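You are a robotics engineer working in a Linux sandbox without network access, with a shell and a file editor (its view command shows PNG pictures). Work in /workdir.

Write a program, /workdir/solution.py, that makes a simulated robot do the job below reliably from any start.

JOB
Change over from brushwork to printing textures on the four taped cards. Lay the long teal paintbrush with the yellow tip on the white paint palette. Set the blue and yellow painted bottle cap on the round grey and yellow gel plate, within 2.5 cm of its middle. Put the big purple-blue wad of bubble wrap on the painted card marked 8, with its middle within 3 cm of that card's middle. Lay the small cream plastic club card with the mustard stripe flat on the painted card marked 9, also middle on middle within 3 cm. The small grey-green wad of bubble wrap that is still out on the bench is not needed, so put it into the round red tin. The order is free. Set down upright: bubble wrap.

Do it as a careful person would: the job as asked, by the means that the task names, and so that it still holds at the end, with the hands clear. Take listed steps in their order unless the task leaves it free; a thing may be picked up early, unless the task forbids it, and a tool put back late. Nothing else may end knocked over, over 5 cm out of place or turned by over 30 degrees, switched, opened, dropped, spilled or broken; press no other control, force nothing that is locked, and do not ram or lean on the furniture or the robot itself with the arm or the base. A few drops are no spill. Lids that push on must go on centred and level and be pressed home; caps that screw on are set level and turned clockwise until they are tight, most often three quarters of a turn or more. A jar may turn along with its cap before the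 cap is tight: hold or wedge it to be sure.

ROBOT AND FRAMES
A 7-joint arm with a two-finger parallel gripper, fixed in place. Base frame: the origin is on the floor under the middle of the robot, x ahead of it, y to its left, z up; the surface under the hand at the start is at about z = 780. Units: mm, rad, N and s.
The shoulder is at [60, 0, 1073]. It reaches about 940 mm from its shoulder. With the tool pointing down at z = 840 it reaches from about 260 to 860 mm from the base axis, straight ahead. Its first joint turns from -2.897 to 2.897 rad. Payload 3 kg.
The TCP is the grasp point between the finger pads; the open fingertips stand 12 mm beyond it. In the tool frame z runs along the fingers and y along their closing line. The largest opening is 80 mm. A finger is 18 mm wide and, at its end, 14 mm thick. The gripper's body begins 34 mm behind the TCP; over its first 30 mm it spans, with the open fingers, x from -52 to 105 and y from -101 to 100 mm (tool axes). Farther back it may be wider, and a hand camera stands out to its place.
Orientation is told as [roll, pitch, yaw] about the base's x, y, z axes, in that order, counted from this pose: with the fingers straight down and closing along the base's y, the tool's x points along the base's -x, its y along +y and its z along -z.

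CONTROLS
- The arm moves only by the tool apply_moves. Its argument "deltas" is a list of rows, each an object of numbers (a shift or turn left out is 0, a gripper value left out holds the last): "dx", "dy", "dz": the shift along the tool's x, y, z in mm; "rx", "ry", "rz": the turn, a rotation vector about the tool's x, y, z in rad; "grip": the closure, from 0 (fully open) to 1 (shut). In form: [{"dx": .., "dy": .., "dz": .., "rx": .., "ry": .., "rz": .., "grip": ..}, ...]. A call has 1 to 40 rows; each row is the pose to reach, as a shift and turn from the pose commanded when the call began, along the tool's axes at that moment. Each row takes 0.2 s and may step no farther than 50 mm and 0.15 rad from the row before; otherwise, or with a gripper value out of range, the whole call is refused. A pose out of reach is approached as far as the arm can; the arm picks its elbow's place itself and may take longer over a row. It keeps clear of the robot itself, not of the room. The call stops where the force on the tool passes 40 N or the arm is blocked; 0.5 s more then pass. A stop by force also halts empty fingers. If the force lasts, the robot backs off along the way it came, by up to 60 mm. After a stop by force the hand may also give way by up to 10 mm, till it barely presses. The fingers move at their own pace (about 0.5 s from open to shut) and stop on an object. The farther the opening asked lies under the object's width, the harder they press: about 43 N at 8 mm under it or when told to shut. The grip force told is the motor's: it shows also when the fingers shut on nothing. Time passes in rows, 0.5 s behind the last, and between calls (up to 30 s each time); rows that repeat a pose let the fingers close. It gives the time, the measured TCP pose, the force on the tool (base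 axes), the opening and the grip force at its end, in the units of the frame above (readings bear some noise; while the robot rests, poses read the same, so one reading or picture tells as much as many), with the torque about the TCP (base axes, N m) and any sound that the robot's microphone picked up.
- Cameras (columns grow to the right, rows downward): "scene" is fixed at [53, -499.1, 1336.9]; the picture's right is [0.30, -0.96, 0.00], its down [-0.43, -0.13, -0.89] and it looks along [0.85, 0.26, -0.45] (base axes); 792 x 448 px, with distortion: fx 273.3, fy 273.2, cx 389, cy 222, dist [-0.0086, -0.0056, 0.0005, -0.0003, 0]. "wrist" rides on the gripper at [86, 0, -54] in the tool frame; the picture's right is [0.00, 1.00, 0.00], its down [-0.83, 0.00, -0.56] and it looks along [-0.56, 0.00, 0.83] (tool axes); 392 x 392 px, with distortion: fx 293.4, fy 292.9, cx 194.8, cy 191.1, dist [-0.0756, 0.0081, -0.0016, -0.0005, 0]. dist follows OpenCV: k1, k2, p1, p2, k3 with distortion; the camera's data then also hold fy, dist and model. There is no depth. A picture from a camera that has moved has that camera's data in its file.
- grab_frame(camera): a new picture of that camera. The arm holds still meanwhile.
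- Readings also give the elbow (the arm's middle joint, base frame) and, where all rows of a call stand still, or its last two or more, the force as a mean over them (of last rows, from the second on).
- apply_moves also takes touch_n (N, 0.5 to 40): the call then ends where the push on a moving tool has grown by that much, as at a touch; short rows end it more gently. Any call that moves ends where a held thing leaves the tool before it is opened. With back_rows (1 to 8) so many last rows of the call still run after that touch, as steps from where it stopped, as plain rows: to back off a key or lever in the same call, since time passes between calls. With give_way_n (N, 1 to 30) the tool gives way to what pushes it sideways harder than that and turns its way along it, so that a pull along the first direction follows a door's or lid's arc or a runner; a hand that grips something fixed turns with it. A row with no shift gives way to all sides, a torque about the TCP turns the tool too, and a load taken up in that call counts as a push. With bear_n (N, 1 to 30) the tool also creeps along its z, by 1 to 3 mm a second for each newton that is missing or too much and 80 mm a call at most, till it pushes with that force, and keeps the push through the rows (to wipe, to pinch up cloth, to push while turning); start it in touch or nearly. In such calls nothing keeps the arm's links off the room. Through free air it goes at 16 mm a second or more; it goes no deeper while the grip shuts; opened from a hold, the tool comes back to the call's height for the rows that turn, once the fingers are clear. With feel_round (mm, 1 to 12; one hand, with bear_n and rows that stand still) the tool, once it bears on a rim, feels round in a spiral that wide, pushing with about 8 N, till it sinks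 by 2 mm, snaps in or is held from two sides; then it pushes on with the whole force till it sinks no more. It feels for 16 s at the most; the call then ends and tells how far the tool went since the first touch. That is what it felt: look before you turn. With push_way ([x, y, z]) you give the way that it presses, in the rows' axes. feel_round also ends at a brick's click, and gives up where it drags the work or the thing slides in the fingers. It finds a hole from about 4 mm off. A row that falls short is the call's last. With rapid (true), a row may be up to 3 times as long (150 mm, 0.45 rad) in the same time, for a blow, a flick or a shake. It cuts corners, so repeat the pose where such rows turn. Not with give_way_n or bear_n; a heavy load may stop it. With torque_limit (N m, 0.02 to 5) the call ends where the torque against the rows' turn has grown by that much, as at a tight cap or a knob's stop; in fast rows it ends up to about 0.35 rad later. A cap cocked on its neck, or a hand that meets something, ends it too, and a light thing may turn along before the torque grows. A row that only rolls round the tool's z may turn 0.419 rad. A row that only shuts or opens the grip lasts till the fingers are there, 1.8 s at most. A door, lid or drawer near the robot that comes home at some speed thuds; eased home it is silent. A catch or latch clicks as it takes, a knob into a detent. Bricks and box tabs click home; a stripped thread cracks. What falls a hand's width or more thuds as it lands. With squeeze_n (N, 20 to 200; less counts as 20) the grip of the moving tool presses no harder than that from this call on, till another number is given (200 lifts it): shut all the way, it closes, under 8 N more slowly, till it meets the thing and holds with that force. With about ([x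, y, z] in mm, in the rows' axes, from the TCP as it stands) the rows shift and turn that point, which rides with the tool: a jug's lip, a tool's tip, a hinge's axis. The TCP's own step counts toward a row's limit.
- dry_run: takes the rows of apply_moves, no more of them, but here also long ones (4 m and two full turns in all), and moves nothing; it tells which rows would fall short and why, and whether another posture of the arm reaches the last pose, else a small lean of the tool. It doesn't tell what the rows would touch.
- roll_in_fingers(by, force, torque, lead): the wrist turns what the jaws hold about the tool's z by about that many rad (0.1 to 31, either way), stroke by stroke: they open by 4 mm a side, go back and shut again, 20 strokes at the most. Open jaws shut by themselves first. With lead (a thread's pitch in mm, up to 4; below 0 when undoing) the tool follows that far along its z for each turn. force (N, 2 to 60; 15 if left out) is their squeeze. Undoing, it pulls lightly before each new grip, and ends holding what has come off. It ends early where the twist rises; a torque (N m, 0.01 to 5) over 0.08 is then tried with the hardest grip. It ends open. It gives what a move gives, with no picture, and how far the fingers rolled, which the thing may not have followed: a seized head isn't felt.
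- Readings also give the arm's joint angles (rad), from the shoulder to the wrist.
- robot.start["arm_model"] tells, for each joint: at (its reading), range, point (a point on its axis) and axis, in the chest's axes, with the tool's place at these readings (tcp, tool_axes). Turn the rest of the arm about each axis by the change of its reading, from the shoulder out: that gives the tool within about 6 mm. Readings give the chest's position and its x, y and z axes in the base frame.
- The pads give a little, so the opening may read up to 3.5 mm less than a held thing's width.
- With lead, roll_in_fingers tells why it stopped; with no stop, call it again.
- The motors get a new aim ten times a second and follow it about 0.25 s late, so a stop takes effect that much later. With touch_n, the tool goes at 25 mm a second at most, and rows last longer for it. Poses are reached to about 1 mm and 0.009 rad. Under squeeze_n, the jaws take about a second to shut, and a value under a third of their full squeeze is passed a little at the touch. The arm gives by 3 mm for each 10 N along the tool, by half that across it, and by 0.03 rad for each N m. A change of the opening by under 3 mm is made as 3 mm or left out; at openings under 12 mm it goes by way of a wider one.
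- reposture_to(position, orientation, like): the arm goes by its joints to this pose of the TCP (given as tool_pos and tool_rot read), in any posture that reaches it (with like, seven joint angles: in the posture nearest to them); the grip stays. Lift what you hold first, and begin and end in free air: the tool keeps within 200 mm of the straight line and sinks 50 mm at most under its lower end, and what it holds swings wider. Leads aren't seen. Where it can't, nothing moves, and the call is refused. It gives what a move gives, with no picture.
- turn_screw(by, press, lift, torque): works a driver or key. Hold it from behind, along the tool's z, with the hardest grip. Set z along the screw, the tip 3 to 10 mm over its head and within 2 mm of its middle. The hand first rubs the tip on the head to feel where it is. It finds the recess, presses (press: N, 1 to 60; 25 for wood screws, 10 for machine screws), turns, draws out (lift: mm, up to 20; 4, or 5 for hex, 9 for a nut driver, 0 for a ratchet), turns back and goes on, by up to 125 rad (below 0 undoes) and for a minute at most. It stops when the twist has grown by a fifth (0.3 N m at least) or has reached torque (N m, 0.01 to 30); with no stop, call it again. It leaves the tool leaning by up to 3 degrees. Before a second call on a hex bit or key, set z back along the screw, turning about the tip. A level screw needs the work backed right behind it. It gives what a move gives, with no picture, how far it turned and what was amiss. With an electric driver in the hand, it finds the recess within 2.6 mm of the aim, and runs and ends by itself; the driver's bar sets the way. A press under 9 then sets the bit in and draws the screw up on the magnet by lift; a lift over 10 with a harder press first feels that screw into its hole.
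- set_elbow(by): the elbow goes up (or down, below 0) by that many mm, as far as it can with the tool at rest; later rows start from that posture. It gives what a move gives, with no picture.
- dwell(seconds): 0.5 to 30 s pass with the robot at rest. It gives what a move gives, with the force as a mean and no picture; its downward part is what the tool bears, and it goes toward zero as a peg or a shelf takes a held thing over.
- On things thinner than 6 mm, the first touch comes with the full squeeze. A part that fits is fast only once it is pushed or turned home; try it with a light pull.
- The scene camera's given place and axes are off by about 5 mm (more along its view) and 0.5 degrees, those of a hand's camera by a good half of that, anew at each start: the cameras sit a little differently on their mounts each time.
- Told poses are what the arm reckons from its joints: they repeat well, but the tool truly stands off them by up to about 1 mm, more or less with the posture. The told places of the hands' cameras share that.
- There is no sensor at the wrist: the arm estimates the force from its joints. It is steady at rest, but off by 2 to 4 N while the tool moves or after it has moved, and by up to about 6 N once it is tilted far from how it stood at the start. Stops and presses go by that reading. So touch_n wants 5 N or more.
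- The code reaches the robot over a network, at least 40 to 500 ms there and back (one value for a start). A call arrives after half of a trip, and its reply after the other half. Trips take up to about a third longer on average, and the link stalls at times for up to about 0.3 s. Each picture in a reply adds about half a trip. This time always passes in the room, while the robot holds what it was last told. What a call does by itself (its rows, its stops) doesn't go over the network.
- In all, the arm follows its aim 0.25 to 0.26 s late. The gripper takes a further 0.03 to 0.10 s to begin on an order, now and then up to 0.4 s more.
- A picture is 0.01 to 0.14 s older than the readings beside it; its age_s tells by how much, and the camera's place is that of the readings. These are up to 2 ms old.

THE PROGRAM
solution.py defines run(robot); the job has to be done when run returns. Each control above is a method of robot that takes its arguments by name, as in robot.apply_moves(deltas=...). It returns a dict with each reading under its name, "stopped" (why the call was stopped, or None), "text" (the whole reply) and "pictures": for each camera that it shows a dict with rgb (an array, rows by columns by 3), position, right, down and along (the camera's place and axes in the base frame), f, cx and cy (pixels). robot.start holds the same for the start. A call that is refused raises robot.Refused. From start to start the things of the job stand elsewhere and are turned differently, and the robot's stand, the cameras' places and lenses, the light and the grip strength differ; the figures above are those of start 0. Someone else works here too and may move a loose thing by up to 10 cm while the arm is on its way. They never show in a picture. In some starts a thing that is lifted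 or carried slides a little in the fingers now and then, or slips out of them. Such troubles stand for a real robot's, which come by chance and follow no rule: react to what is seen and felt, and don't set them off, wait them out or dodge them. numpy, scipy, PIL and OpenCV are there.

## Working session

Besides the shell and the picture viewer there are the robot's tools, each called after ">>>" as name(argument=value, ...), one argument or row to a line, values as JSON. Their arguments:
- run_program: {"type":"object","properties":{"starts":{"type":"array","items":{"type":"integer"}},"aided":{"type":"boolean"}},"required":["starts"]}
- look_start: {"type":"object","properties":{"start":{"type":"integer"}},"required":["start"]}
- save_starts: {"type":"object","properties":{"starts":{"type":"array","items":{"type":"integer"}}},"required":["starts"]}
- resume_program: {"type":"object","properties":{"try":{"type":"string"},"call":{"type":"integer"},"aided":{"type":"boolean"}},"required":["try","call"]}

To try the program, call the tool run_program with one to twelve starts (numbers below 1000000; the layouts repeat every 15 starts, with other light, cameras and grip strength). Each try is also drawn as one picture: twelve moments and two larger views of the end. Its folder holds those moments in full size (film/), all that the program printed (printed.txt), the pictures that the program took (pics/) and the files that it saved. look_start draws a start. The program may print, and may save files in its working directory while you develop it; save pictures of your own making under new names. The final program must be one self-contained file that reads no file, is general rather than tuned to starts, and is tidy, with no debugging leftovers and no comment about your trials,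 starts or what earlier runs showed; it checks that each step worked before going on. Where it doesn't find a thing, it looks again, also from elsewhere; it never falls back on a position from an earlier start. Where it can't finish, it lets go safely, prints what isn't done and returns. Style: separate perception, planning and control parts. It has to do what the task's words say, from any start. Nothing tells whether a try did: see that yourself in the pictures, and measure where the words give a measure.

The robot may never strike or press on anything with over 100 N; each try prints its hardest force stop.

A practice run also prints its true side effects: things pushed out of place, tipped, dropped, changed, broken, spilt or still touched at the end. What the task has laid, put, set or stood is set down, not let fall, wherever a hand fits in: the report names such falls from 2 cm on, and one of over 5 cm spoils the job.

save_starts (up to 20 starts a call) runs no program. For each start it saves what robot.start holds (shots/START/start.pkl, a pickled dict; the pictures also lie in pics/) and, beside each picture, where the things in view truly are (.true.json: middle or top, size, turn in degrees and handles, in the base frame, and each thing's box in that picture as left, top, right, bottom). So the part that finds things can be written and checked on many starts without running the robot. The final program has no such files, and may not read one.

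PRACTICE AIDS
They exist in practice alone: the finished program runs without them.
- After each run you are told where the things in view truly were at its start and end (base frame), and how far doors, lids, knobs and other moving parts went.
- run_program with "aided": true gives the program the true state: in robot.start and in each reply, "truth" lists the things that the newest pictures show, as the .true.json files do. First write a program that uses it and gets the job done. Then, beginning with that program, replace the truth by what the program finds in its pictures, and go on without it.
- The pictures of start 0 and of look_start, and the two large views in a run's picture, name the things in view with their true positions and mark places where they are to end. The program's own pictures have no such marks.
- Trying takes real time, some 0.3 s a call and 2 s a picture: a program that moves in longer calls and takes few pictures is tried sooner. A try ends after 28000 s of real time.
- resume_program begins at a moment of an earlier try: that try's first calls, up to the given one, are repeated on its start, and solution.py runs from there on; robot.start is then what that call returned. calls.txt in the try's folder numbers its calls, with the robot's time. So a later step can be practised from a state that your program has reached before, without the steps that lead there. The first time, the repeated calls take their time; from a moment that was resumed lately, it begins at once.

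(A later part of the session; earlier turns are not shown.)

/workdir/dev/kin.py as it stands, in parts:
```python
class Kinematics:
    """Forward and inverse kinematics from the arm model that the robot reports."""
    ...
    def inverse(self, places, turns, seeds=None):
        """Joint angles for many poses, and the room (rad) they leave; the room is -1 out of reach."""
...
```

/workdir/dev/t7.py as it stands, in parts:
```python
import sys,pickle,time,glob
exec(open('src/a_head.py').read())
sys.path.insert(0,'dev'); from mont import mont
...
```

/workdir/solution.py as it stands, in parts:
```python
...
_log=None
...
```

View /workdir/view/m.png

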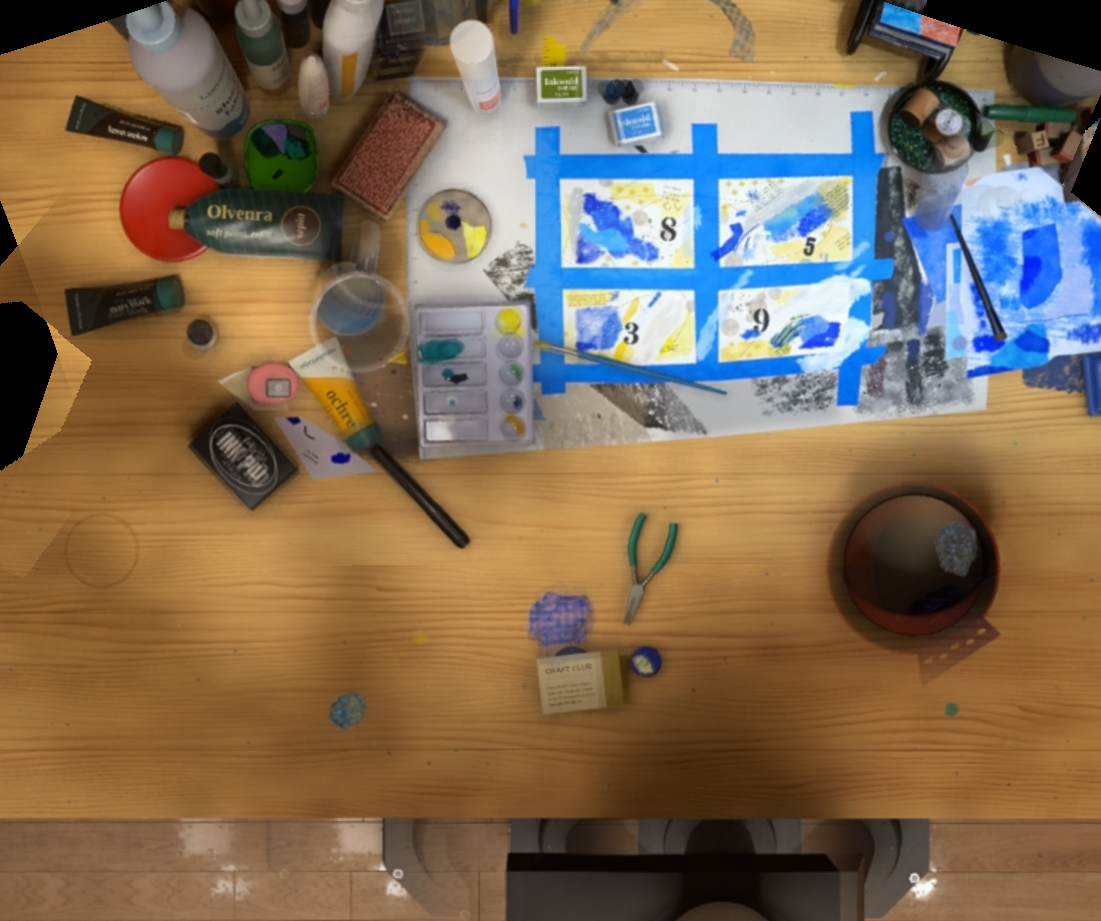

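```bash
cd /workdir; cp src/a_head.py dev/old_head.py; sed -i "s#src/a_head.py#dev/old_head.py#" dev/t*.py
cat > src/a_head.py <<'E'
"""Changes the bench over from brushwork to printing textures.

Parts: geometry, perception, planning, control, and the job that ties them together.
Lengths are in mm, angles in rad and places in the robot's base frame.
"""
import itertools
from dataclasses import dataclass

import cv2
import numpy as np
from scipy import ndimage, optimize
from scipy.spatial.transform import Rotation

# ======================================================================== geometry

UP = np.array([0.0, 0.0, 1.0])
TOOL_DOWN = np.diag([-1.0, 1.0, -1.0])
CAMERA_PLACE = np.array([86.0, 0.0, -54.0])
CAMERA_AXES = np.array([[0.0, -0.827, -0.562], [1.0, 0.0, 0.0], [0.0, -0.562, 0.827]])
CAMERA_TILT = np.arcsin(0.562)
WIDE_OPEN = 80.0
FINGERTIP = 12.0
FINGER_THICKNESS = 14.0
ROUGH_LEVEL = 780.0


class Trouble(Exception):
    """A step did not go as it should."""


def unit(vectors):
    return vectors / np.linalg.norm(vectors, axis=-1, keepdims=True)


def wrapped(angle):
    return (angle + np.pi) % (2 * np.pi) - np.pi


def level_way(heading):
    return np.array([np.cos(heading), np.sin(heading), 0.0])


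def apart(first, second):
    """The distance between two places as seen from above."""
    return np.linalg.norm(np.asarray(first)[..., :2] - np.asarray(second)[..., :2], axis=-1)


def hand_turn(yaw, pitch=0.0, roll=0.0):
    return Rotation.from_euler("xyz", [roll, pitch, yaw]).as_matrix() @ TOOL_DOWN


@dataclass(frozen=True)
class Pose:
    """The place of the TCP and the tool's axes (as columns)."""
    place: np.ndarray
    turn: np.ndarray

    def shifted(self, shift):
        return Pose(self.place + shift, self.turn)

    def at_height(self, z):
        return self.shifted((z - self.place[2]) * UP)


class Grid:
    """A level raster over the bench: rows run along the base's x, columns along its y."""

    def __init__(self, low, high, step):
        self.low, self.step = np.array(low[:2], float), step
        self.shape = tuple(int(n) + 1 for n in np.round((np.array(high[:2]) - self.low) / step))

    @classmethod
    def around(cls, middle, reach, step):
        return cls(np.array(middle[:2]) - reach, np.array(middle[:2]) + reach, step)

    def places(self):
        return self.place(np.moveaxis(np.indices(self.shape), 0, -1))

    def points(self, z):
        return np.dstack([self.places(), np.broadcast_to(z, self.shape)])

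    def place(self, cell):
        return self.low + self.step * np.asarray(cell, float)

    def cell(self, place):
        return (np.asarray(place)[..., :2] - self.low) / self.step


@dataclass(frozen=True)
class Kind:
    """A kind of thing, with its size."""
    name: str
    length: float
    width: float
    height: float
    is_round: bool = False


BRUSH = Kind("paintbrush", 200, 8, 8)
CAP = Kind("bottle cap", 31, 31, 9, True)
BIG_WAD = Kind("purple-blue wad", 70, 70, 86, True)
SMALL_WAD = Kind("grey-green wad", 40, 40, 74, True)
CLUB_CARD = Kind("club card", 86, 54, 1)
PALETTE = Kind("palette", 144, 114, 12)
GEL_PLATE = Kind("gel plate", 76, 76, 5, True)
TIN = Kind("red tin", 141, 141, 78, True)
CARD_8 = Kind("card marked 8", 120, 72, 0)
CARD_9 = Kind("card marked 9", 120, 72, 0)


@dataclass(frozen=True)
class Thing:
    """A thing as it was seen: the middle of its foot and the heading of its length."""
    kind: Kind
    foot: np.ndarray
    heading: float = 0.0

    @property
    def top(self):
        return self.foot + self.kind.height * UP

    def beyond(self, places):
        """How far places lie outside the thing's outline; negative inside."""
        offset = np.asarray(places)[..., :2] - self.foot[:2]
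        if self.kind.is_round:
            return np.linalg.norm(offset, axis=-1) - self.kind.width / 2
        along, across = level_way(self.heading)[:2], level_way(self.heading + np.pi / 2)[:2]
        return np.maximum(np.abs(offset @ along) - self.kind.length / 2,
                          np.abs(offset @ across) - self.kind.width / 2)

E
cat > src/b_views.py <<'E'

# ======================================================================== perception: pictures


class View:
    """One picture of the hand camera, with the camera's place."""

    def __init__(self, picture, opening):
        self.rgb = np.asarray(picture["rgb"], np.float32)
        self.told_place = np.array(picture["position"], float)
        axes = np.column_stack([picture["right"], picture["down"], picture["along"]])
        self.told_axes = Rotation.from_matrix(axes).as_matrix()
        self.matrix = np.array([[picture["f"], 0, picture["cx"]],
                                [0, picture.get("fy", picture["f"]), picture["cy"]], [0, 0, 1]])
        self.lens = np.array(picture.get("dist", np.zeros(5)), float)
        self.place, self.axes = self.told_place, self.told_axes
        self.clear = self.without_fingers(opening)

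    def correct(self, mount):
        """Applies the mount's error: a shift and a turn in the camera's own axes."""
        self.place = self.told_place + self.told_axes @ mount[:3]
        self.axes = self.told_axes @ Rotation.from_rotvec(mount[3:]).as_matrix()
        return self

    def without_fingers(self, opening):
        """The mask of the pixels that the fingers leave clear."""
        clear = np.ones(self.rgb.shape[:2], np.uint8)
        for side in (-1, 1):
            corners = np.array([[x, side * (opening / 2 + y), z] for x in (-14, 14)
                                for y, z in ((-3, 15), (18, 15), (-3, -34), (34, -34))])
            pixels = self.pixels((corners - CAMERA_PLACE) @ CAMERA_AXES)
            cv2.fillConvexPoly(clear, cv2.convexHull(pixels.astype(np.int32)), 0)
        return clear

    def pixels(self, local):
        depth = np.maximum(local[..., 2], 1.0)
        x, y = np.clip(local[..., 0] / depth, -1.5, 1.5), np.clip(local[..., 1] / depth, -1.5, 1.5)
        k1, k2, p1, p2, k3 = self.lens
        r2 = x * x + y * y
        gain = 1 + r2 * (k1 + r2 * (k2 + r2 * k3))
        bent = np.stack([x * gain + 2 * p1 * x * y + p2 * (r2 + 2 * x * x),
                         y * gain + 2 * p2 * x * y + p1 * (r2 + 2 * y * y)], -1)
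        return bent * self.matrix.diagonal()[:2] + self.matrix[:2, 2]

    def project(self, points):
        return self.pixels((points - self.place) @ self.axes)

    def local_rays(self, pixels):
        flat = cv2.undistortPoints(np.asarray(pixels, float).reshape(-1, 1, 2), self.matrix, self.lens)[:, 0]
        return unit(np.column_stack([flat, np.ones(len(flat))]))

    def sample(self, points, image):
        """A map made from the picture at a raster of points, and which of them are seen."""
        pixels = self.project(points).astype(np.float32)
        values = cv2.remap(image, pixels, None, cv2.INTER_LINEAR, borderMode=cv2.BORDER_REPLICATE)
        return values, cv2.remap(self.clear, pixels, None, cv2.INTER_NEAREST) > 0

    def from_level(self, z):
        """The homography from the level z to the undistorted picture."""
        return self.matrix @ self.axes.T @ np.column_stack([[1, 0, 0], [0, 1, 0], z * UP - self.place])


def matched_rays(views):
    """Features seen in two pictures: the pictures' numbers and the rays in their cameras' axes."""
    sift, matcher = cv2.SIFT_create(900, contrastThreshold=0.015, enable_precise_upscale=True), cv2.BFMatcher()
    found = []
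    for view in views:
        grey = cv2.cvtColor(view.rgb.astype(np.uint8), cv2.COLOR_RGB2GRAY)
        spots, looks = sift.detectAndCompute(grey, view.clear)
        found.append((view.local_rays([spot.pt for spot in spots]), looks) if len(spots) > 1 else None)
    matches = []
    for i, j in itertools.combinations(range(len(views)), 2):
        if found[i] and found[j] and 50 < np.linalg.norm(views[i].place - views[j].place) < 400:
            for best, second in matcher.knnMatch(found[i][1], found[j][1], k=2):
                if best.distance < 0.7 * second.distance:
                    matches.append([i, j, *found[i][0][best.queryIdx], *found[j][0][best.trainIdx]])
    matches = np.array(matches).reshape(-1, 8)
    return matches[:, 0].astype(int), matches[:, 1].astype(int), matches[:, 2:5], matches[:, 5:]


def calibrate(views):
    """The error of the hand camera's mount, and the bench's level, from overlapping pictures."""
    first, second, rays_1, rays_2 = matched_rays(views)

    def meet(mount):
        places = np.array([view.correct(mount).place for view in views])
        axes = np.array([view.axes for view in views])
        a, b = np.einsum("nij,nj->ni", axes[first], rays_1), np.einsum("nij,nj->ni", axes[second], rays_2)
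        base, normal = places[second] - places[first], np.cross(a, b)
        size = np.linalg.norm(normal, axis=1) + 1e-6
        depth = np.sum(np.cross(base, b) * normal, 1) / size ** 2
        return np.sum(base * normal, 1) / size, places[first, 2] + a[:, 2] * depth

    def misfit(mount):
        return np.concatenate([meet(mount)[0][good], mount / [3, 3, 3, 0.006, 0.006, 0.006]])

    mount = np.zeros(6)
    for limit in (12.0, 2.0):
        gaps, heights = meet(mount)
        good = (np.abs(gaps) < limit) & (np.abs(heights - ROUGH_LEVEL - 50) < 100)
        if good.sum() < 30:
            raise Trouble("the pictures have too little in common")
        mount = optimize.least_squares(misfit, mount, loss="soft_l1", f_scale=0.5,
                                       x_scale=[1, 1, 1, 0.003, 0.003, 0.003]).x
    heights = meet(mount)[1][good]
    near = np.abs(heights[:, None] - heights) < 2
    return mount, float(np.median(heights[near[near.sum(1).argmax()]]))


def fine_detail(view):
    """The undistorted picture's fine detail, with the mask of clear pixels as a fourth channel."""
    image = np.log(cv2.GaussianBlur(view.rgb, (0, 0), 0.8) + 12)
    detail = image - cv2.GaussianBlur(image, (0, 0), 4)
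    return cv2.undistort(np.dstack([detail, view.clear.astype(np.float32)]), view.matrix, view.lens)


def raised_points(views, level):
    """Points on the raised things in the first view, by sweeping a level plane through all views."""
    def overlap(a, b):
        return cv2.GaussianBlur(np.einsum("ijk,ijk->ij", a[..., :3], b[..., :3]), (0, 0), 2.2)

    main, details = views[0], [fine_detail(view) for view in views]
    grain = 0.015 ** 2
    own = overlap(details[0], details[0]) + grain
    heights = np.concatenate([np.arange(-4, 60, 4), np.arange(60, 200, 3)])
    scores = []
    for z in level + heights:
        likeness = []
        for view, detail in zip(views[1:], details[1:]):
            warp = view.from_level(z) @ np.linalg.inv(main.from_level(z))
            moved = cv2.warpPerspective(detail, warp, own.shape[::-1], flags=cv2.INTER_LINEAR | cv2.WARP_INVERSE_MAP)
            likeness.append((moved[..., 3] > 0.99) * overlap(details[0], moved)
                            / np.sqrt(own * (overlap(moved, moved) + grain)))
        scores.append((np.sum(likeness, 0) - np.min(likeness, 0)) / (len(likeness) - 1))
    scores = np.array(scores)
    found, best = heights[scores.argmax(0)], scores.max(0)
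    rival = np.where(np.abs(heights[:, None, None] - found) > 20, scores, -1).max(0)
    sure = (best > 0.6) & (best > rival + 0.1) & (details[0][..., 3] > 0.99)
    found = cv2.filterSpeckles(np.where(sure, found, -99).astype(np.int16), -99, 40, 6)[0]
    rows, columns = np.nonzero(found >= 12)
    rays = np.column_stack([columns, rows, np.ones(len(rows))]) @ np.linalg.inv(main.matrix).T @ main.axes.T
    return main.place + rays * ((level + found[rows, columns] - main.place[2]) / rays[:, 2])[:, None]

E
cat > src/d_plan.py <<'E'

# ======================================================================== planning

STRETCHED_ELBOW = 0.5
HAND_BOXES = (((-19, 19), (-101, 101), (-55, -34)), ((-28, 28), (-102, 102), (-112, -55)),
              ((-52, -28), (-18, 18), (-85, -44)), ((72, 113), (-16, 16), (-85, -45)),
              ((25, 75), (-8, 8), (-100, -68)), ((0, 70), (-70, 0), (-140, -104)),
              ((-45, 45), (-45, 45), (-200, -104)))
ALL_ROUND = np.radians(np.arange(0, 360, 10))


E
sed -n '1,$p' dev/kin.py >> src/d_plan.py
cat >> src/d_plan.py <<'E'

    def postures(self, poses, seeds=None):
        return self.inverse(np.array([pose.place for pose in poses]), np.array([pose.turn for pose in poses]), seeds)


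def viewpoint(kinematics, joints, target, distance, slant=0.0, yaws=ALL_ROUND):
    """A pose in easy reach from which the hand camera looks at the target, leaning by about slant."""
    options = list(itertools.product(yaws, np.radians(np.arange(0, 50, 8))))
    turns = [hand_turn(yaw, CAMERA_TILT - lean) for yaw, lean in options]
    poses = [Pose(target - turn @ (distance * CAMERA_AXES[:, 2] + CAMERA_PLACE), turn) for turn in turns]
    postures, room = kinematics.postures(poses)
    cost = (np.abs(np.array(options)[:, 1] - slant) + 0.06 * np.abs(postures - joints).max(1)
            + 3 * np.maximum(0.35 - room, 0))
    return poses[cost.argmin()]


def box_points(boxes, spacing):
    """Points on the faces of boxes."""
    points = []
    for box in boxes:
        ticks = [np.linspace(low, high, int((high - low) / spacing) + 2) for low, high in box]
        lattice = np.array(list(itertools.product(*ticks)))
        points.append(lattice[(np.isclose(lattice[..., None], box)).any((1, 2))])
    return np.vstack(points)


def finger_points(opening):
    inner = opening / 2
    one = box_points((((-9, 9), (inner, inner + FINGER_THICKNESS), (-6, FINGERTIP)),
                      ((-10, 10), (inner, inner + 26), (-34, -6))), 6)
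    return np.vstack([one, one * [1, -1, 1]])


class Surroundings:
    """The distance to what stands on the bench near a place."""

    def __init__(self, grid, tops, level):
        self.grid, self.level = grid, level
        layers = level + grid.step * np.arange(80)
        solid = layers < tops[..., None]
        solid[0, 0, 0] = True
        self.gaps = (ndimage.distance_transform_edt(~solid) - ndimage.distance_transform_edt(solid)) * grid.step

    def gap(self, points):
        cells = np.concatenate([self.grid.cell(points), (points[..., 2:] - self.level) / self.grid.step], -1)
        return ndimage.map_coordinates(self.gaps, np.moveaxis(cells, -1, 0), order=1, mode="nearest")


@dataclass
class Option:
    """One way to take or to put a thing. Two options go together when they have the same hold."""
    poses: list
    hold: float
    cost: float = 0.0
    safety: float = 0.0

    @property
    def merit(self):
        return self.safety - self.cost


def rate(options, kinematics, surroundings, opening, load=None):
    """Gives each option its safety: 1 with ample room for hand, fingers, load and joints, 0 with none."""
    places = np.array([[pose.place for pose in option.poses] for option in options])
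    turns = np.array([[pose.turn for pose in option.poses] for option in options])

    def spread(points):
        return np.einsum("nkij,pj->nkpi", turns, points) + places[:, :, None]

    body = spread(box_points(HAND_BOXES, 14))
    margins = [(surroundings.gap(body).min((1, 2)) - 3) / 22,
               (body[..., 2].min((1, 2)) - surroundings.level - 1) / 3,
               (surroundings.gap(spread(finger_points(opening))).min((1, 2)) + 3) / 15]
    if load is not None:
        margins.append((load + 8) / 20)
    safety = np.minimum(np.min(margins, 0), 1)
    for end in {0, places.shape[1] - 1}:
        hopeful = safety > 0
        if hopeful.any():
            room = kinematics.inverse(places[hopeful, end], turns[hopeful, end])[1]
            safety[hopeful] = np.minimum(safety[hopeful], (room - 0.05) / 0.25)
    for option, value in zip(options, safety):
        option.safety = value
    return [option for option in options if option.safety > 0]


def best(options, hold):
    fitting = [option for option in options if option.hold == hold]
    if not fitting:
        raise Trouble("there is no room for the hand")
    return max(fitting, key=lambda option: option.merit)


def best_pair(takes, puts):
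    """The take and the put with one hold of which the worse is best."""
    holds = {option.hold for option in takes} & {option.hold for option in puts}
    if not holds:
        raise Trouble("there is no room for the hand")
    pairs = [(best(takes, hold), best(puts, hold)) for hold in sorted(holds)]
    return max(pairs, key=lambda pair: 3 * min(pair[0].merit, pair[1].merit) + pair[0].merit + pair[1].merit)


def fingertips_on(place, turn):
    """The pose over a place in which the lowest corner of the fingertips is level with it."""
    return Pose(place + (9 * abs(turn[2, 0]) - FINGERTIP * turn[2, 2]) * UP, turn)


def spots_around(middle, radii):
    """The middle and rings of places round it, each with its distance from the middle."""
    rings = [(middle + radius * level_way(heading), radius) for radius in radii for heading in ALL_ROUND[::4]]
    return [(middle, 0)] + rings


def leaning_hand(edge, outward, lean, side, opening, depth):
    """The hand leans outward, and a card's edge lies on its lower pad, depth up from the tip."""
    along = -outward * np.sin(lean) - UP * np.cos(lean)
    lower = outward * np.cos(lean) - UP * np.sin(lean)
    turn = np.column_stack([np.cross(side * lower, along), side * lower, along])
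    return Pose(edge + (depth - FINGERTIP) * along - opening / 2 * lower, turn)

E
cat > src/e_arm.py <<'E'

# ======================================================================== control


class Dropped(Trouble):
    """The held thing has left the fingers."""


class Arm:
    """Moves the robot and keeps its newest readings."""

    def __init__(self, robot):
        self.robot, self.readings = robot, robot.start
        self.kinematics = Kinematics(robot.start)
        self.travel_height = ROUGH_LEVEL + 250
        self.loaded = False

    @property
    def pose(self):
        return Pose(np.array(self.readings["tool_pos"], float), hand_turn(*self.readings["tool_rot"][::-1]))

    @property
    def joints(self):
        return np.array(self.readings["joint angles"], float)

    @property
    def opening(self):
        return self.readings["width"]

    @property
    def grip_force(self):
        return self.readings["finger_force"]

    def call(self, control, **arguments):
        """Runs a control and tells whether it ended at a touch; other stops are troubles."""
        try:
            self.readings = control(**arguments)
        except self.robot.Refused as refusal:
            raise Trouble(f"a move was refused: {refusal}") from None
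        stop = self.readings["stopped"] or ""
        if "left the tool" in stop:
            if self.loaded:
                self.loaded = False
                raise Dropped("it slipped out of the fingers")
        elif stop and "as much as was asked" not in stop:
            raise Trouble(f"the arm was stopped: {stop}")
        return "as much as was asked" in stop

    def row(self, pose):
        now = self.pose
        shift = now.turn.T @ (pose.place - now.place)
        twist = Rotation.from_matrix(now.turn.T @ pose.turn).as_rotvec()
        return dict(zip(("dx", "dy", "dz", "rx", "ry", "rz"), map(float, (*shift, *twist))))

    def follow(self, *poses, step=40.0, **options):
        """Goes through the poses in straight steps, and tells whether a touch ended the way."""
        way, last = [], self.pose
        for pose in poses:
            shift, twist = pose.place - last.place, Rotation.from_matrix(last.turn.T @ pose.turn).as_rotvec()
            count = int(max(np.linalg.norm(shift) / step, np.linalg.norm(twist) / 0.13)) + 1
            way += [Pose(last.place + part * shift, last.turn @ Rotation.from_rotvec(part * twist).as_matrix())
                    for part in np.arange(1, count + 1) / count]
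            last = pose
        return any(self.call(self.robot.apply_moves, deltas=[self.row(pose) for pose in way[first:first + 40]],
                             **options) for first in range(0, len(way), 40))

    def shift(self, shift, **options):
        return self.follow(self.pose.shifted(shift), **options)

    def feel_down(self, pose, beyond, force=6.0):
        """Goes straight down to the pose and up to beyond past it; tells how far over it a touch came."""
        touched = (self.follow(pose.shifted(8 * UP), step=5, touch_n=force + 2)
                   or self.follow(pose.shifted(-beyond * UP), step=1.2, touch_n=force))
        return self.pose.place[2] - pose.place[2] if touched else None

    def open_to(self, opening, **options):
        closure = float(np.clip(1 - opening / WIDE_OPEN, 0, 1))
        self.call(self.robot.apply_moves, deltas=[{"grip": closure}] * 2, **options)

    def shut(self, force):
        self.open_to(0.0, squeeze_n=force)

    def let_go(self, opening):
        self.loaded = False
        self.open_to(opening)

    def rise(self):
        if self.pose.place[2] < self.travel_height - 5:
            self.follow(self.pose.at_height(self.travel_height), step=25 if self.loaded else 45)

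    def swing(self, pose, posture):
        angles = Rotation.from_matrix(pose.turn @ TOOL_DOWN).as_euler("xyz")
        self.call(self.robot.reposture_to, position=pose.place.tolist(), orientation=angles.tolist(),
                  like=posture.tolist())

    def travel(self, pose):
        """Goes up, over everything on the bench and straight down to the pose."""
        above = pose.at_height(max(pose.place[2], self.travel_height))
        posture = self.kinematics.postures([above], self.kinematics.postures([pose])[0])[0][0]
        self.rise()
        self.swing(above, posture)
        if above.place[2] > pose.place[2]:
            self.follow(pose, step=25 if self.loaded else 40)

    def picture(self):
        return View(self.robot.grab_frame(camera="wrist")["pictures"]["wrist"], self.opening)

E
cat runs/009_start12/log.txt | cut -c1-260 | head -70
```

```text
[[-1.          0.         -0.        ]
 [ 0.          0.88294759 -0.46947156]
 [ 0.         -0.46947156 -0.88294759]]
swing [ 380.  180. 1000.] [[ 0.68 -0.27  0.    2.54 -0.4   1.22  0.89]] [0.49549755]
  -> [380.0, 179.6, 1000.0] [-0.489, 0.005, -0.002] F [-0.1, -0.2, -0.1] w 80.0 0.0 q [0.654, -0.267, 0.03, 2.539, -0.386, 1.223, 0.881] None
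 [380.6, 179.9, 819.1] [-0.494, 0.0, 0.0] F [0.9, -0.5, 0.1] w 21.8 0.0 q [0.606, 0.182, 0.024, 2.597, -0.593, 0.764, 1.147] None
touch [380.6, 180.1, 803.0] [-0.487, -0.007, 0.0] F [0.6, -0.2, 1.1] w 21.8 0.4 q [0.606, 0.229, 0.016, 2.592, -0.628, 0.717, 1.185] stopped in row 19: the force on the tool changed by as much as was asked; the commanded pose now lies on the row's line, as far
     plastic club card [380.0, 137.0, 797.0] -90.0 0 [796.0, 797.0]
     washi tape roll [380.0, 150.0, 788.0] -90.0 0 [780.0, 796.0]
[380.         171.69599117 803.81302997]
 [379.7, 179.4, 804.1] [-0.484, 0.005, 0.0] F [0.2, -0.6, 0.1] w 21.8 0.0 q [0.6, 0.223, 0.019, 2.594, -0.613, 0.723, 1.164] None
 [380.2, 171.0, 805.2] [-0.49, 0.0, 0.0] F [0.5, -1.0, -0.6] w 21.8 0.0 q [0.595, 0.213, 0.009, 2.608, -0.634, 0.719, 1.168] None
     plastic club card [380.0, 135.0, 797.0] -90.0 0 [796.0, 797.0]
     washi tape roll [380.0, 150.0, 788.0] -90.0 0 [780.0, 796.0]
shut [379.9, 171.3, 806.5] [-0.497, -0.007, 0.002] F [0.4, -1.6, 4.4] w 10.1 17.7 q [0.6, 0.211, 0.009, 2.608, -0.641, 0.726, 1.178] None
     plastic club card [380.0, 129.0, 797.0] -90.0 2 [794.0, 799.0]
     washi tape roll [380.0, 148.0, 789.0] -90.0 2 [780.0, 797.0]
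 [380.9, 169.2, 818.1] [-0.489, 0.007, 0.0] F [0.0, -3.0, 2.0] w 5.5 17.0 q [0.588, 0.173, 0.016, 2.616, -0.602, 0.747, 1.129] None
     plastic club card [380.0, 128.0, 797.0] -90.0 19 [782.0, 812.0]
     washi tape roll [380.0, 147.0, 794.0] -90.0 17 [779.0, 808.0]
 [379.3, 166.2, 832.7] [-0.483, 0.0, 0.0] F [1.3, -3.1, 1.4] w 3.5 19.4 q [0.585, 0.117, 0.017, 2.639, -0.59, 0.766, 1.11] None
     plastic club card [379.0, 128.0, 803.0] -90.0 32 [780.0, 827.0]
     washi tape roll [379.0, 151.0, 788.0] -90.0 0 [780.0, 796.0]
 [379.9, 152.4, 849.6] [-0.489, 0.0, 0.0] F [0.7, -2.0, 1.9] w 1.6 20.4 q [0.571, 0.051, 0.009, 2.667, -0.583, 0.798, 1.07] None
     plastic club card [380.0, 121.0, 812.0] -90.0 47 [780.0, 844.0]
     washi tape roll [379.0, 151.0, 788.0] -90.0 0 [780.0, 796.0]
 [379.8, 131.4, 863.6] [-0.489, 0.0, 0.0] F [0.5, -0.4, -1.5] w 0.0 35.0 q [0.546, -0.021, -0.012, 2.709, -0.592, 0.812, 1.023] None
     plastic club card [379.0, 108.0, 820.0] -90.0 62 [782.0, 858.0]
     washi tape roll [379.0, 151.0, 788.0] -90.0 0 [780.0, 796.0]
 [379.7, 131.8, 861.3] [-0.49, 0.0, 0.0] F [0.2, -0.3, 0.3] w 0.0 35.5 q [0.546, -0.012, -0.01, 2.707, -0.595, 0.808, 1.03] None
     plastic club card [379.0, 108.0, 818.0] -90.0 61 [780.0, 856.0]
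     washi tape roll [379.0, 151.0, 788.0] -90.0 0 [780.0, 796.0]
open [380.1, 130.9, 860.3] [-0.49, 0.0, 0.0] F [0.6, -1.1, -1.2] w 12.1 0.2 q [0.545, -0.009, -0.012, 2.707, -0.599, 0.805, 1.031] None
     plastic club card [379.0, 108.0, 816.0] -90.0 56 [780.0, 852.0]
     washi tape roll [379.0, 151.0, 788.0] -90.0 0 [780.0, 796.0]
adv [380.2, 126.2, 851.5] [-0.49, 0.0, 0.0] F [0.4, -1.2, -1.1] w 12.1 0.0 q [0.536, 0.014, -0.021, 2.712, -0.625, 0.777, 1.045] None
     plastic club card [380.0, 104.0, 815.0] -90.0 53 [780.0, 849.0]
     washi tape roll [379.0, 151.0, 788.0] -90.0 0 [780.0, 796.0]
shut [379.6, 126.2, 852.1] [-0.498, 0.0, -0.002] F [-0.1, -2.4, 0.7] w 1.2 18.2 q [0.538, 0.012, -0.019, 2.71, -0.623, 0.785, 1.049] None
     plastic club card [380.0, 102.0, 816.0] -90.0 57 [780.0, 852.0]
     washi tape roll [379.0, 151.0, 788.0] -90.0 0 [780.0, 796.0]
 [379.4, 126.2, 912.4] [-0.487, -0.003, 0.002] F [1.0, -0.2, -2.0] w 0.4 34.4 q [0.548, -0.176, -0.005, 2.719, -0.525, 0.934, 0.932] None
     plastic club card [379.0, 106.0, 875.0] -90.0 62 [836.0, 913.0]
     washi tape roll [379.0, 151.0, 788.0] -90.0 0 [780.0, 796.0]
depth 12.494434458801152
swing [ 728.  -50. 1000.] [[ 0.11  0.49 -0.03  1.64 -0.74  1.21  0.43]] [1.13723099]
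  -> [728.0, -50.6, 1000.4] [-0.697, 0.0, -0.001] F [0.4, -2.9, -0.6] w 0.4 35.2 q [0.129, 0.485, -0.045, 1.639, -0.73, 1.203, 0.428] None
     plastic club card [728.0, -77.0, 825.0] -90.0 50 [791.0, 858.0]
     washi tape roll [379.0, 151.0, 788.0] -90.0 0 [780.0, 796.0]
 [727.8, -49.2, 847.5] [-0.7, 0.0, -0.002] F [1.0, 0.0, 4.1] w 0.4 34.9 q [0.138, 0.723, -0.077, 1.651, -0.792, 1.005, 0.6] None
     plastic club card [728.0, -77.0, 815.0] -90.0 49 [782.0, 848.0]
open [727.7, -49.5, 847.6] [-0.7, 0.0, 0.0] F [0.7, -2.0, 0.1] w 23.4 0.2 q [0.138, 0.721, -0.079, 1.653, -0.794, 1.005, 0.599] None
     plastic club card [728.0, -74.0, 811.0] -90.0 42 [782.0, 840.0]
 [727.9, -44.0, 835.2] [-0.647, 0.003, 0.002] F [0.6, -1.6, -0.5] w 23.4 0.0 q [0.117, 0.735, -0.059, 1.651, -0.763, 0.97, 0.581] None
     plastic club card [728.0, -74.0, 805.0] -90.0 30 [782.0, 827.0]
 [727.9, -33.8, 822.1] [-0.574, -0.002, 0.002] F [-0.4, -1.6, -0.4] w 23.4 0.0 q [0.091, 0.745, -0.031, 1.658, -0.721, 0.92, 0.565] None
     plastic club card [728.0, -71.0, 795.0] -90.0 17 [782.0, 808.0]
 [728.2, -30.8, 808.8] [-0.522, 0.0, -0.003] F [-0.4, -0.5, 0.0] w 23.4 0.1 q [0.065, 0.763, -0.012, 1.655, -0.688, 0.885, 0.548] None
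     plastic club card [728.0, -73.0, 783.0] -91.0 0 [782.0, 784.0]
 [728.0, -11.2, 809.3] [-0.522, 0.0, -0.003] F [-0.2, -1.1, -0.8] w 23.4 0.1 q [0.091, 0.766, -0.003, 1.646, -0.679, 0.906, 0.565] None
     plastic club card [728.0, -73.0, 783.0] -91.0 0 [782.0, 784.0]
     plastic club card [728.0, -73.0, 783.0] -91.0 0 [782.0, 784.0]
swing [ 524.  143. 1000.] [[ 0.31 -0.19 -0.    2.57 -0.18  0.5   0.45]] [0.46950867]
  -> [524.1, 142.6, 1000.2] [-0.001, -0.283, 0.0] F [-0.1, -0.8, 0.0] w 23.4 0.1 q [0.3, -0.187, 0.007, 2.569, -0.178, 0.496, 0.452] None
down [524.0, 143.2, 839.6] [0.005, -0.277, -0.003] F [-0.7, 0.1, -0.3] w 80.0 0.2 q [0.339, 0.248, -0.112, 2.574, -0.553, 0.059, 0.784] None
grip [523.8, 143.1, 839.5] [0.001, -0.27, -0.002] F [-0.4, 0.0, -0.2] w 72.5 0.1 q [0.332, 0.246, -0.101, 2.573, -0.545, 0.07, 0.775] None
grip [523.8, 143.1, 839.4] [0.001, -0.27, -0.002] F [-0.4, -0.1, -0.4] w 68.2 0.0 q [0.332, 0.246, -0.101, 2.573, -0.545, 0.07, 0.775] None
grip [523.8, 143.1, 839.4] [0.001, -0.27, -0.002] F [-0.6, -0.2, -0.4] w 64.4 0.0 q [0.332, 0.246, -0.101, 2.573, -0.545, 0.07, 0.775] None
grip [523.8, 143.1, 839.4] [0.001, -0.27, -0.002] F [-0.4, -0.2, -0.1] w 60.5 0.0 q [0.332, 0.246, -0.101, 2.573, -0.545, 0.07, 0.775] None
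grip [523.8, 143.2, 839.4] [0.001, -0.27, -0.002] F [-0.5, -0.1, -0.3] w 55.0 1.8 q [0.332, 0.246, -0.101, 2.573, -0.545, 0.07, 0.775] stopped in row 2: the held thing left the tool; the commanded pose is now the measured one
```

```bash
cd /workdir; python3 - <<'E'
s=open('src/d_plan.py').read()
s=s.replace('''def rate(options, kinematics, surroundings, opening, load=None):
    """Gives each option its safety: 1 with ample room for hand, fingers, load and joints, 0 with none."""''','''def feasible(options, kinematics, surroundings, opening):
    """The options that can be done, with their safety: 1 with ample room for hand, fingers and joints."""''')
s=s.replace('''    if load is not None:
        margins.append((load + 8) / 20)
''','')
s+='''
def pitches(low, high):
    return np.radians(np.arange(low, high + 1, 8))


def pinches(place, yaws, tilts, cost=0.0):
    """Options with the fingertips just over the surface at a place."""
    return [Option([fingertips_on(place + 2 * UP, hand_turn(yaw, pitch))], pitch, cost + 0.3 * abs(pitch))
            for yaw, pitch in itertools.product(yaws, tilts)]


def clasps(place, tilts, cost=0.0):
    """Options with the TCP at a place."""
    return [Option([Pose(place, hand_turn(yaw, pitch))], pitch, cost + 0.5 * abs(pitch))
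            for yaw, pitch in itertools.product(ALL_ROUND, tilts)]


WEDGE_LEAN = np.radians(28)
WEDGE_OPENING = 21.0
WEDGE_DEPTH = 9.5
CARD_DEPTH = 14.0
SLIDE_OPENING = 24.0


def wedge_poses(card, outward, side):
    """The way to take a card by its faces: beside its end, round its end, and up about its far end."""
    length = card.kind.length
    far_end = card.foot - length / 2 * outward
    wedged = leaning_hand(far_end + length * outward, outward, WEDGE_LEAN, side, WEDGE_OPENING, WEDGE_DEPTH)
    poses = [wedged.shifted(8 * outward), wedged]
    for rise in (3, 12, 22, 32, 42, 52, 61):
        inward = length - np.sqrt(length ** 2 - (rise + 15) ** 2)
        poses.append(wedged.shifted(rise * UP + (min(4 + rise / 2, 8) - inward) * outward))
    return poses


def laying_poses(middle, outward, side, depth=CARD_DEPTH):
    """The way to lay a card: far end down, near end lowered on the lower pad, and out from under it."""
    length = CLUB_CARD.length
    far_end = middle - (length / 2 - 6) * outward

    def stage(slope, lean, opening, depth):
        edge = far_end + length * (outward * np.cos(np.radians(slope)) + UP * np.sin(np.radians(slope)))
        return leaning_hand(edge, outward, np.radians(lean), side, opening, depth)

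    poses = [stage(50, 40, 0, depth)]
    poses += [stage(slope, np.interp(slope, [13, 42], [30, 40]), SLIDE_OPENING, np.interp(slope, [13, 42], [10, depth]))
              for slope in (42, 34, 26, 19, 13)]
    return poses + [poses[-1].shifted(20 * outward)]

'''
open('src/d_plan.py','w').write(s)
E
cat > src/c_find.py <<'E'

# ======================================================================== perception: things


class Look:
    """Pictures of one part of the bench."""

    def __init__(self, views, level):
        self.views, self.level = views, level


def find(kind, look, middle, reach):
    return None

E
cat > src/f_job.py <<'E'

# ======================================================================== the job

SURVEY_SPOTS = ((330, -220), (330, 40), (330, 300), (330, 550), (545, 480), (545, 250), (545, 20), (545, -210),
                (760, -130), (760, 110), (760, 350))
LOOK_DISTANCE = 400.0
HOVER = 85.0


class Scout:
    """Takes the hand camera where it is needed, and keeps what it has found."""

    def __init__(self, arm):
        self.arm, self.mount, self.level = arm, np.zeros(6), ROUGH_LEVEL
        self.things = {}

    def view(self):
        return self.arm.picture().correct(self.mount)

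    def aim(self, spot, slant=0.0):
        target = np.array([spot[0], spot[1], self.level])
        self.arm.travel(viewpoint(self.arm.kinematics, self.arm.joints, target, LOOK_DISTANCE, slant))

    def survey(self, kinds):
        """Looks over the whole bench, calibrates the camera and notes where the things are."""
        views = []
        for spot, slant in [(spot, 0.0) for spot in SURVEY_SPOTS] + [((740, 250), 0.6), ((740, 0), 0.6)]:
            self.aim(spot, slant)
            views.append(self.view())
        self.mount, self.level = calibrate(views)
        look = Look(views, self.level)
        for kind in kinds:
            self.note(kind, find(kind, look, (550, 180), 520))

    def note(self, kind, thing):
        self.things.pop(kind, None)
        if thing:
            self.things[kind] = thing
        return thing

    def scan(self, spot):
        """A picture from over the spot, and four from round that place."""
        self.aim(spot)
        middle, views = self.arm.pose, [self.view()]
        for heading in np.radians([45, 135, 225, 315]):
            self.arm.follow(middle.shifted(52 * level_way(heading)))
            views.append(self.view())
        return Look(views, self.level)

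    def locate(self, kind):
        """Finds a thing from close by, and gives it with the pictures of its surroundings."""
        for attempt in range(4):
            if kind not in self.things:
                self.survey([kind])
            if kind in self.things:
                spot = self.things[kind].foot
                look = self.scan(spot)
                thing = self.note(kind, find(kind, look, spot, 170))
                if thing and apart(thing.foot, spot) < 45:
                    return thing, look
        raise Trouble(f"the {kind.name} was not found")

    def confirm(self, thing):
        """The thing as a new picture shows it, if it still stands where it stood."""
        fresh = find(thing.kind, Look([self.view()], self.level), thing.foot, 60)
        if fresh is None or apart(fresh.foot, thing.foot) > 8:
            raise Trouble(f"the {thing.kind.name} has been moved")
        return fresh

    def surroundings(self, thing, look, ignored):
        """What stands round a thing, from the pictures and from what is known."""
        grid = Grid.around(thing.foot, 240, 3.0)
        places, tops = grid.places(), np.full(grid.shape, self.level)
        points = raised_points(look.views, self.level)
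        cells = np.round(grid.cell(points)).astype(int)
        inside = ((cells >= 0) & (cells < grid.shape)).all(1)
        np.maximum.at(tops, tuple(cells[inside].T), points[inside, 2])
        for known in self.things.values():
            beyond = known.beyond(places)
            if known.kind in ignored:
                tops[(beyond < 7) & (tops < known.top[2] + 14)] = self.level
            else:
                solid = (beyond < 1) & (beyond > -6 if known.kind is TIN else True)
                tops[solid] = np.maximum(tops[solid], known.top[2])
        return Surroundings(grid, tops, self.level)


class Task:
    """Moves one thing to its goal."""
    kind = goal = None
    opening = release = WIDE_OPEN
    tolerance = 0.0

    def __init__(self, arm, scout):
        self.arm, self.scout = arm, scout

    def is_done(self, thing, goal):
        return apart(thing.foot, goal.foot) < self.tolerance

    def plan_puts(self):
        goal, look = self.scout.locate(self.goal)
        ignored = [self.kind] if self.goal is TIN else [self.kind, self.goal]
        surroundings = self.scout.surroundings(goal, look, ignored)
        return goal, feasible(self.puts(goal, surroundings), self.arm.kinematics, surroundings, self.release)

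    def attempt(self):
        goal, puts = self.plan_puts()
        thing, look = self.scout.locate(self.kind)
        surroundings = self.scout.surroundings(thing, look, [self.kind])
        take, put = best_pair(feasible(self.takes(thing, look), self.arm.kinematics, surroundings, self.opening), puts)
        self.arm.open_to(self.opening)
        self.arm.travel(take.poses[0].shifted(HOVER * UP))
        shift = (self.scout.confirm(thing).foot - thing.foot) * [1, 1, 0]
        self.take([pose.shifted(shift) for pose in take.poses])
        self.arm.travel(put.poses[0].shifted(HOVER * UP))
        self.scout.confirm(goal)
        self.put(put.poses)
        self.scout.note(self.kind, Thing(self.kind, goal.top))
        if not self.is_done(self.scout.locate(self.kind)[0], goal):
            raise Trouble("it does not lie as it should")

    def lift(self):
        self.arm.loaded = True
        self.arm.shift(60 * UP, step=12)

    def leave(self):
        self.arm.let_go(self.release)
        self.arm.shift(70 * UP, step=14)


class PinchTask(Task):
    """A low, rigid thing is taken with the fingertips just over the surface."""

    def take(self, poses):
        touch = self.arm.feel_down(poses[0], 8)
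        if touch is None or touch > 2.5:
            raise Trouble("the fingers did not come down beside it")
        self.arm.shift(2 * UP)
        self.arm.shut(25)
        if abs(self.arm.opening - self.kind.width + 1.5) > 3.5:
            raise Trouble("the fingers did not close on it")
        self.lift()

    def put(self, poses):
        if self.arm.feel_down(poses[0], 8) is None:
            raise Trouble("nothing bears it")
        self.arm.shift(0.8 * UP)
        self.leave()


class BrushTask(PinchTask):
    kind, goal, opening, release, tolerance = BRUSH, PALETTE, 32.0, 17.0, 35.0

    def takes(self, brush, look):
        return pinches(brush.foot, brush.heading + np.array([0, np.pi]), pitches(-16, 16))

    def puts(self, palette, surroundings):
        return [option for askew in (0, 0.2, -0.2) for option in
                pinches(palette.top, palette.heading + askew + np.array([0, np.pi]), pitches(-16, 16), abs(askew))]


class CapTask(PinchTask):
    kind, goal, opening, release, tolerance = CAP, GEL_PLATE, 45.0, 41.0, 21.0

    def takes(self, cap, look):
        return pinches(cap.foot, ALL_ROUND, pitches(-24, 32))

    def puts(self, plate, surroundings):
        return [option for spot, off in spots_around(plate.top, [11])
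                for option in pinches(spot, ALL_ROUND, pitches(-24, 32), off / 50)]


class WadTask(Task):
    """A soft wad is clasped near its top, gently, so that it stays upright."""

    @property
    def grip_height(self):
        return self.kind.height - min(26.0, self.kind.height / 4 + 4)

    def takes(self, wad, look):
        return clasps(wad.foot + self.grip_height * UP, pitches(-16, 16))

    def take(self, poses):
        if self.arm.follow(poses[0], step=5, touch_n=6):
            raise Trouble("the fingers came down on it")
        for opening in np.arange(self.kind.width - 8, 4, -4):
            self.arm.open_to(opening)
            if self.arm.grip_force > 7:
                return self.lift()
        raise Trouble("the fingers did not close on it")

    def put(self, poses):
        self.arm.feel_down(poses[0], 1.5, force=5)
        self.leave()


class BigWadTask(WadTask):
    kind, goal, tolerance = BIG_WAD, CARD_8, 24.0

    def puts(self, card, surroundings):
        return [option for spot, off in spots_around(card.top, [10])
                for option in clasps(spot + self.grip_height * UP, pitches(-16, 16), off / 40)]


class SmallWadTask(WadTask):
    kind, goal, opening, release, tolerance = SMALL_WAD, TIN, 64.0, 46.0, 60.0

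    def puts(self, tin, surroundings):
        options = []
        for spot, off in spots_around(tin.foot + 4 * UP, [14, 28]):
            crowding = max(0.0, 34 - surroundings.gap(spot + np.outer([50, 65], UP)).min()) / 12
            options += clasps(spot + self.grip_height * UP, pitches(-8, 8), crowding)
        return options


class CardTask(Task):
    """The club card is taken by its faces, with a leaning hand, and let down on the lower pad."""
    kind, goal, opening, release, tolerance = CLUB_CARD, CARD_9, WEDGE_OPENING, SLIDE_OPENING, 24.0

    def takes(self, card, look):
        return [Option(wedge_poses(card, level_way(card.heading + turn), side), side)
                for turn in (0, np.pi) for side in (1, -1)]

    def puts(self, card, surroundings):
        return [Option(laying_poses(card.top, level_way(card.heading + turn), side), side, 0.6 * abs(np.sin(turn)))
                for turn in ALL_ROUND for side in (1, -1)]

    def take(self, poses):
        arm = self.arm
        touch = arm.feel_down(poses[0], 5, force=5)
        if touch is None or abs(touch) > 4:
            raise Trouble("the lower finger did not come down on the bench")
        poses = [pose.shifted((touch + 0.5) * UP) for pose in poses]
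        arm.follow(poses[1], step=2)
        arm.shut(20)
        arm.follow(*poses[2:], step=4)
        arm.shift(-3 * UP)
        arm.open_to(12)
        arm.shift(10 * arm.pose.turn[:, 2], step=3)
        arm.shut(20)
        self.lift()

    def put(self, poses):
        arm = self.arm
        touch = arm.feel_down(poses[0], 10, force=5)
        if touch is None:
            raise Trouble("the card did not meet the bench")
        arm.shift(0.5 * UP)
        arm.let_go(self.release)
        arm.follow(*poses[1:], step=4)
        arm.shift(60 * UP, step=15)


def run(robot):
    arm = Arm(robot)
    scout = Scout(arm)
    tasks = [task(arm, scout) for task in (SmallWadTask, BrushTask, BigWadTask, CapTask, CardTask)]
    scout.survey([kind for task in tasks for kind in (task.kind, task.goal)])
    for task in tasks:
        for attempt in range(2):
            try:
                task.attempt()
                break
            except Trouble as trouble:
                print(f"{task.kind.name}: {trouble}")
                arm.let_go(task.opening)
E
cat > dev/aid.py <<'E'

# ---------------- dev harness (not part of the final program)
import pickle, time, traceback
NAMES={BRUSH:'round paintbrush',CAP:'large painted bottle cap',BIG_WAD:'blue bubble wrap wad',SMALL_WAD:'green bubble wrap wad',CLUB_CARD:'plastic club card',PALETTE:'paint palette',GEL_PLATE:'round gel plate',TIN:'red scrap tin',CARD_8:'number 8 card',CARD_9:'number 9 card'}
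TRUTH={}; SHOTS=[]; LOOKS=[]; _log=None
def log(*x):
    global _log
    if _log is None: _log=open('log.txt','w')
    _log.write(' '.join(str(v) for v in x)+'\n'); _log.flush()
def tr(n):
    t=TRUTH.get(n,{}); return f"{n.split()[0]}{t.get('centre')} y{t.get('yaw')} t{t.get('tilt')}"
def true_thing(kind,T=None):
    t=(T or TRUTH).get(NAMES[kind])
    if not t: return None
    c=np.array(t.get('centre',t.get('top')),float)
    if t.get('foot_top_z'): c[2]=t['foot_top_z'][0]+(2 if kind is BRUSH else 0)
    return Thing(kind,c,np.radians(t['yaw']+(90 if kind is PALETTE else 0)))
class Proxy:
    def __init__(s,robot):
        s.r=robot; s.start=robot.start; s.Refused=robot.Refused; s.n=0; s.last=robot.start
        for t in robot.start.get('truth',[]) or []: TRUTH[t['name']]=t
    def __getattr__(s,name):
        f=getattr(s.r,name)
        def g(**k):
            s.n+=1
            o=f(**k)
            for t in o.get('truth',[]) or []:
                old=TRUTH.get(t['name']); TRUTH[t['name']]=t
                if old and old.get('centre') and (np.abs(np.array(old['centre'])-t['centre']).max()>1.5 or abs((old.get('tilt') or 0)-(t.get('tilt') or 0))>2): log('      *',tr(t['name']),'was',old['centre'])
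            if name=='grab_frame':
                SHOTS.append(dict(pic=o['pictures'][k['camera']],w=s.last['width'],truth=dict(TRUTH),p=s.last['tool_pos'],rot=s.last['tool_rot'],call=s.n))
            else:
                s.last=o
                if o['tool_pos'][2]<1000 or o['stopped']: log(s.n,name[:5],o['tool_pos'],np.round(o['tool_rot'],2),'F',o['wrist_force'],'w',o['width'],o['finger_force'],{a:b for a,b in k.items() if a.endswith('_n')} or '',(o['stopped'] or '')[:60],[l for l in o['text'].split('\n') if 'sound' in l.lower() or 'heard' in l.lower()] or '')
            return o
        return g
_picture=Arm.picture
def picture(self):
    v=_picture(self); v.index=len(SHOTS)-1; return v
Arm.picture=picture
_find=find
def find(kind,look,middle,reach,*a,**k):
    truth=true_thing(kind)
    if STUB:
        thing=truth if truth and apart(truth.foot,np.array(middle))<reach*1.2 else None
    else: thing=_find(kind,look,middle,reach,*a,**k)
    LOOKS.append(dict(kind=kind.name,views=[v.index for v in look.views],middle=np.array(middle),reach=reach))
    log('  find',kind.name,len(look.views),thing and (thing.foot.round(1),round(np.degrees(thing.heading),1)),'' if STUB or not truth else f'true {truth.foot} {np.degrees(truth.heading):.0f}')
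    return thing
_calibrate=calibrate
def calibrate(views):
    r=_calibrate(views); log('calibrate',r[0].round(4),r[1]); return r
_best_pair=best_pair
def best_pair(takes,puts):
    log('  options',len(takes),len(puts)); r=_best_pair(takes,puts)
    for o in r: log('  plan',o.poses[0].place.round(),np.degrees(Rotation.from_matrix(o.poses[0].turn@TOOL_DOWN).as_euler('xyz')).round(),'safety %.2f cost %.2f'%(o.safety,o.cost))
    return r
_follow=Arm.follow
def follow(self,*a,**k):
    r=_follow(self,*a,**k)
    if WATCH and self.pose.place[2]<WATCH and (CARDING or self.loaded): self.picture()
    return r
Arm.follow=follow
CARDING=False
_attempt=Task.attempt
def attempt(self,*a,**k):
    global CARDING
    CARDING=self.kind is CLUB_CARD
    log('==',self.kind.name,'cpu %.0f'%time.process_time()); return _attempt(self,*a,**k)
Task.attempt=attempt
_print=print
def print(*x): log('!!',*x); _print(*x)
_run=run
def run(robot):
    try: _run(Proxy(robot))
    except Exception: print(traceback.format_exc()[-900:])
    finally: pickle.dump(dict(shots=SHOTS,looks=LOOKS),open('rec.pkl','wb')); log('end cpu %.0f'%time.process_time())
E
cat > build.sh <<'E'
#!/bin/bash
# build.sh final | stub | dev [watch height]
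cd /workdir; cat src/[a-f]_*.py > dev/core.py
if [ "$1" = final ]; then cp dev/core.py solution.py
else (cat dev/core.py; echo "STUB=$([ "$1" = stub ] && echo True || echo False); WATCH=${2:-0}"; cat dev/aid.py) > solution.py; fi
python3 -c "import solution"
E
chmod +x build.sh; ./build.sh stub 940; df -h /workdir | tail -1
```

```text
/dev/vda        252G  1.6G   80G   2% /
```

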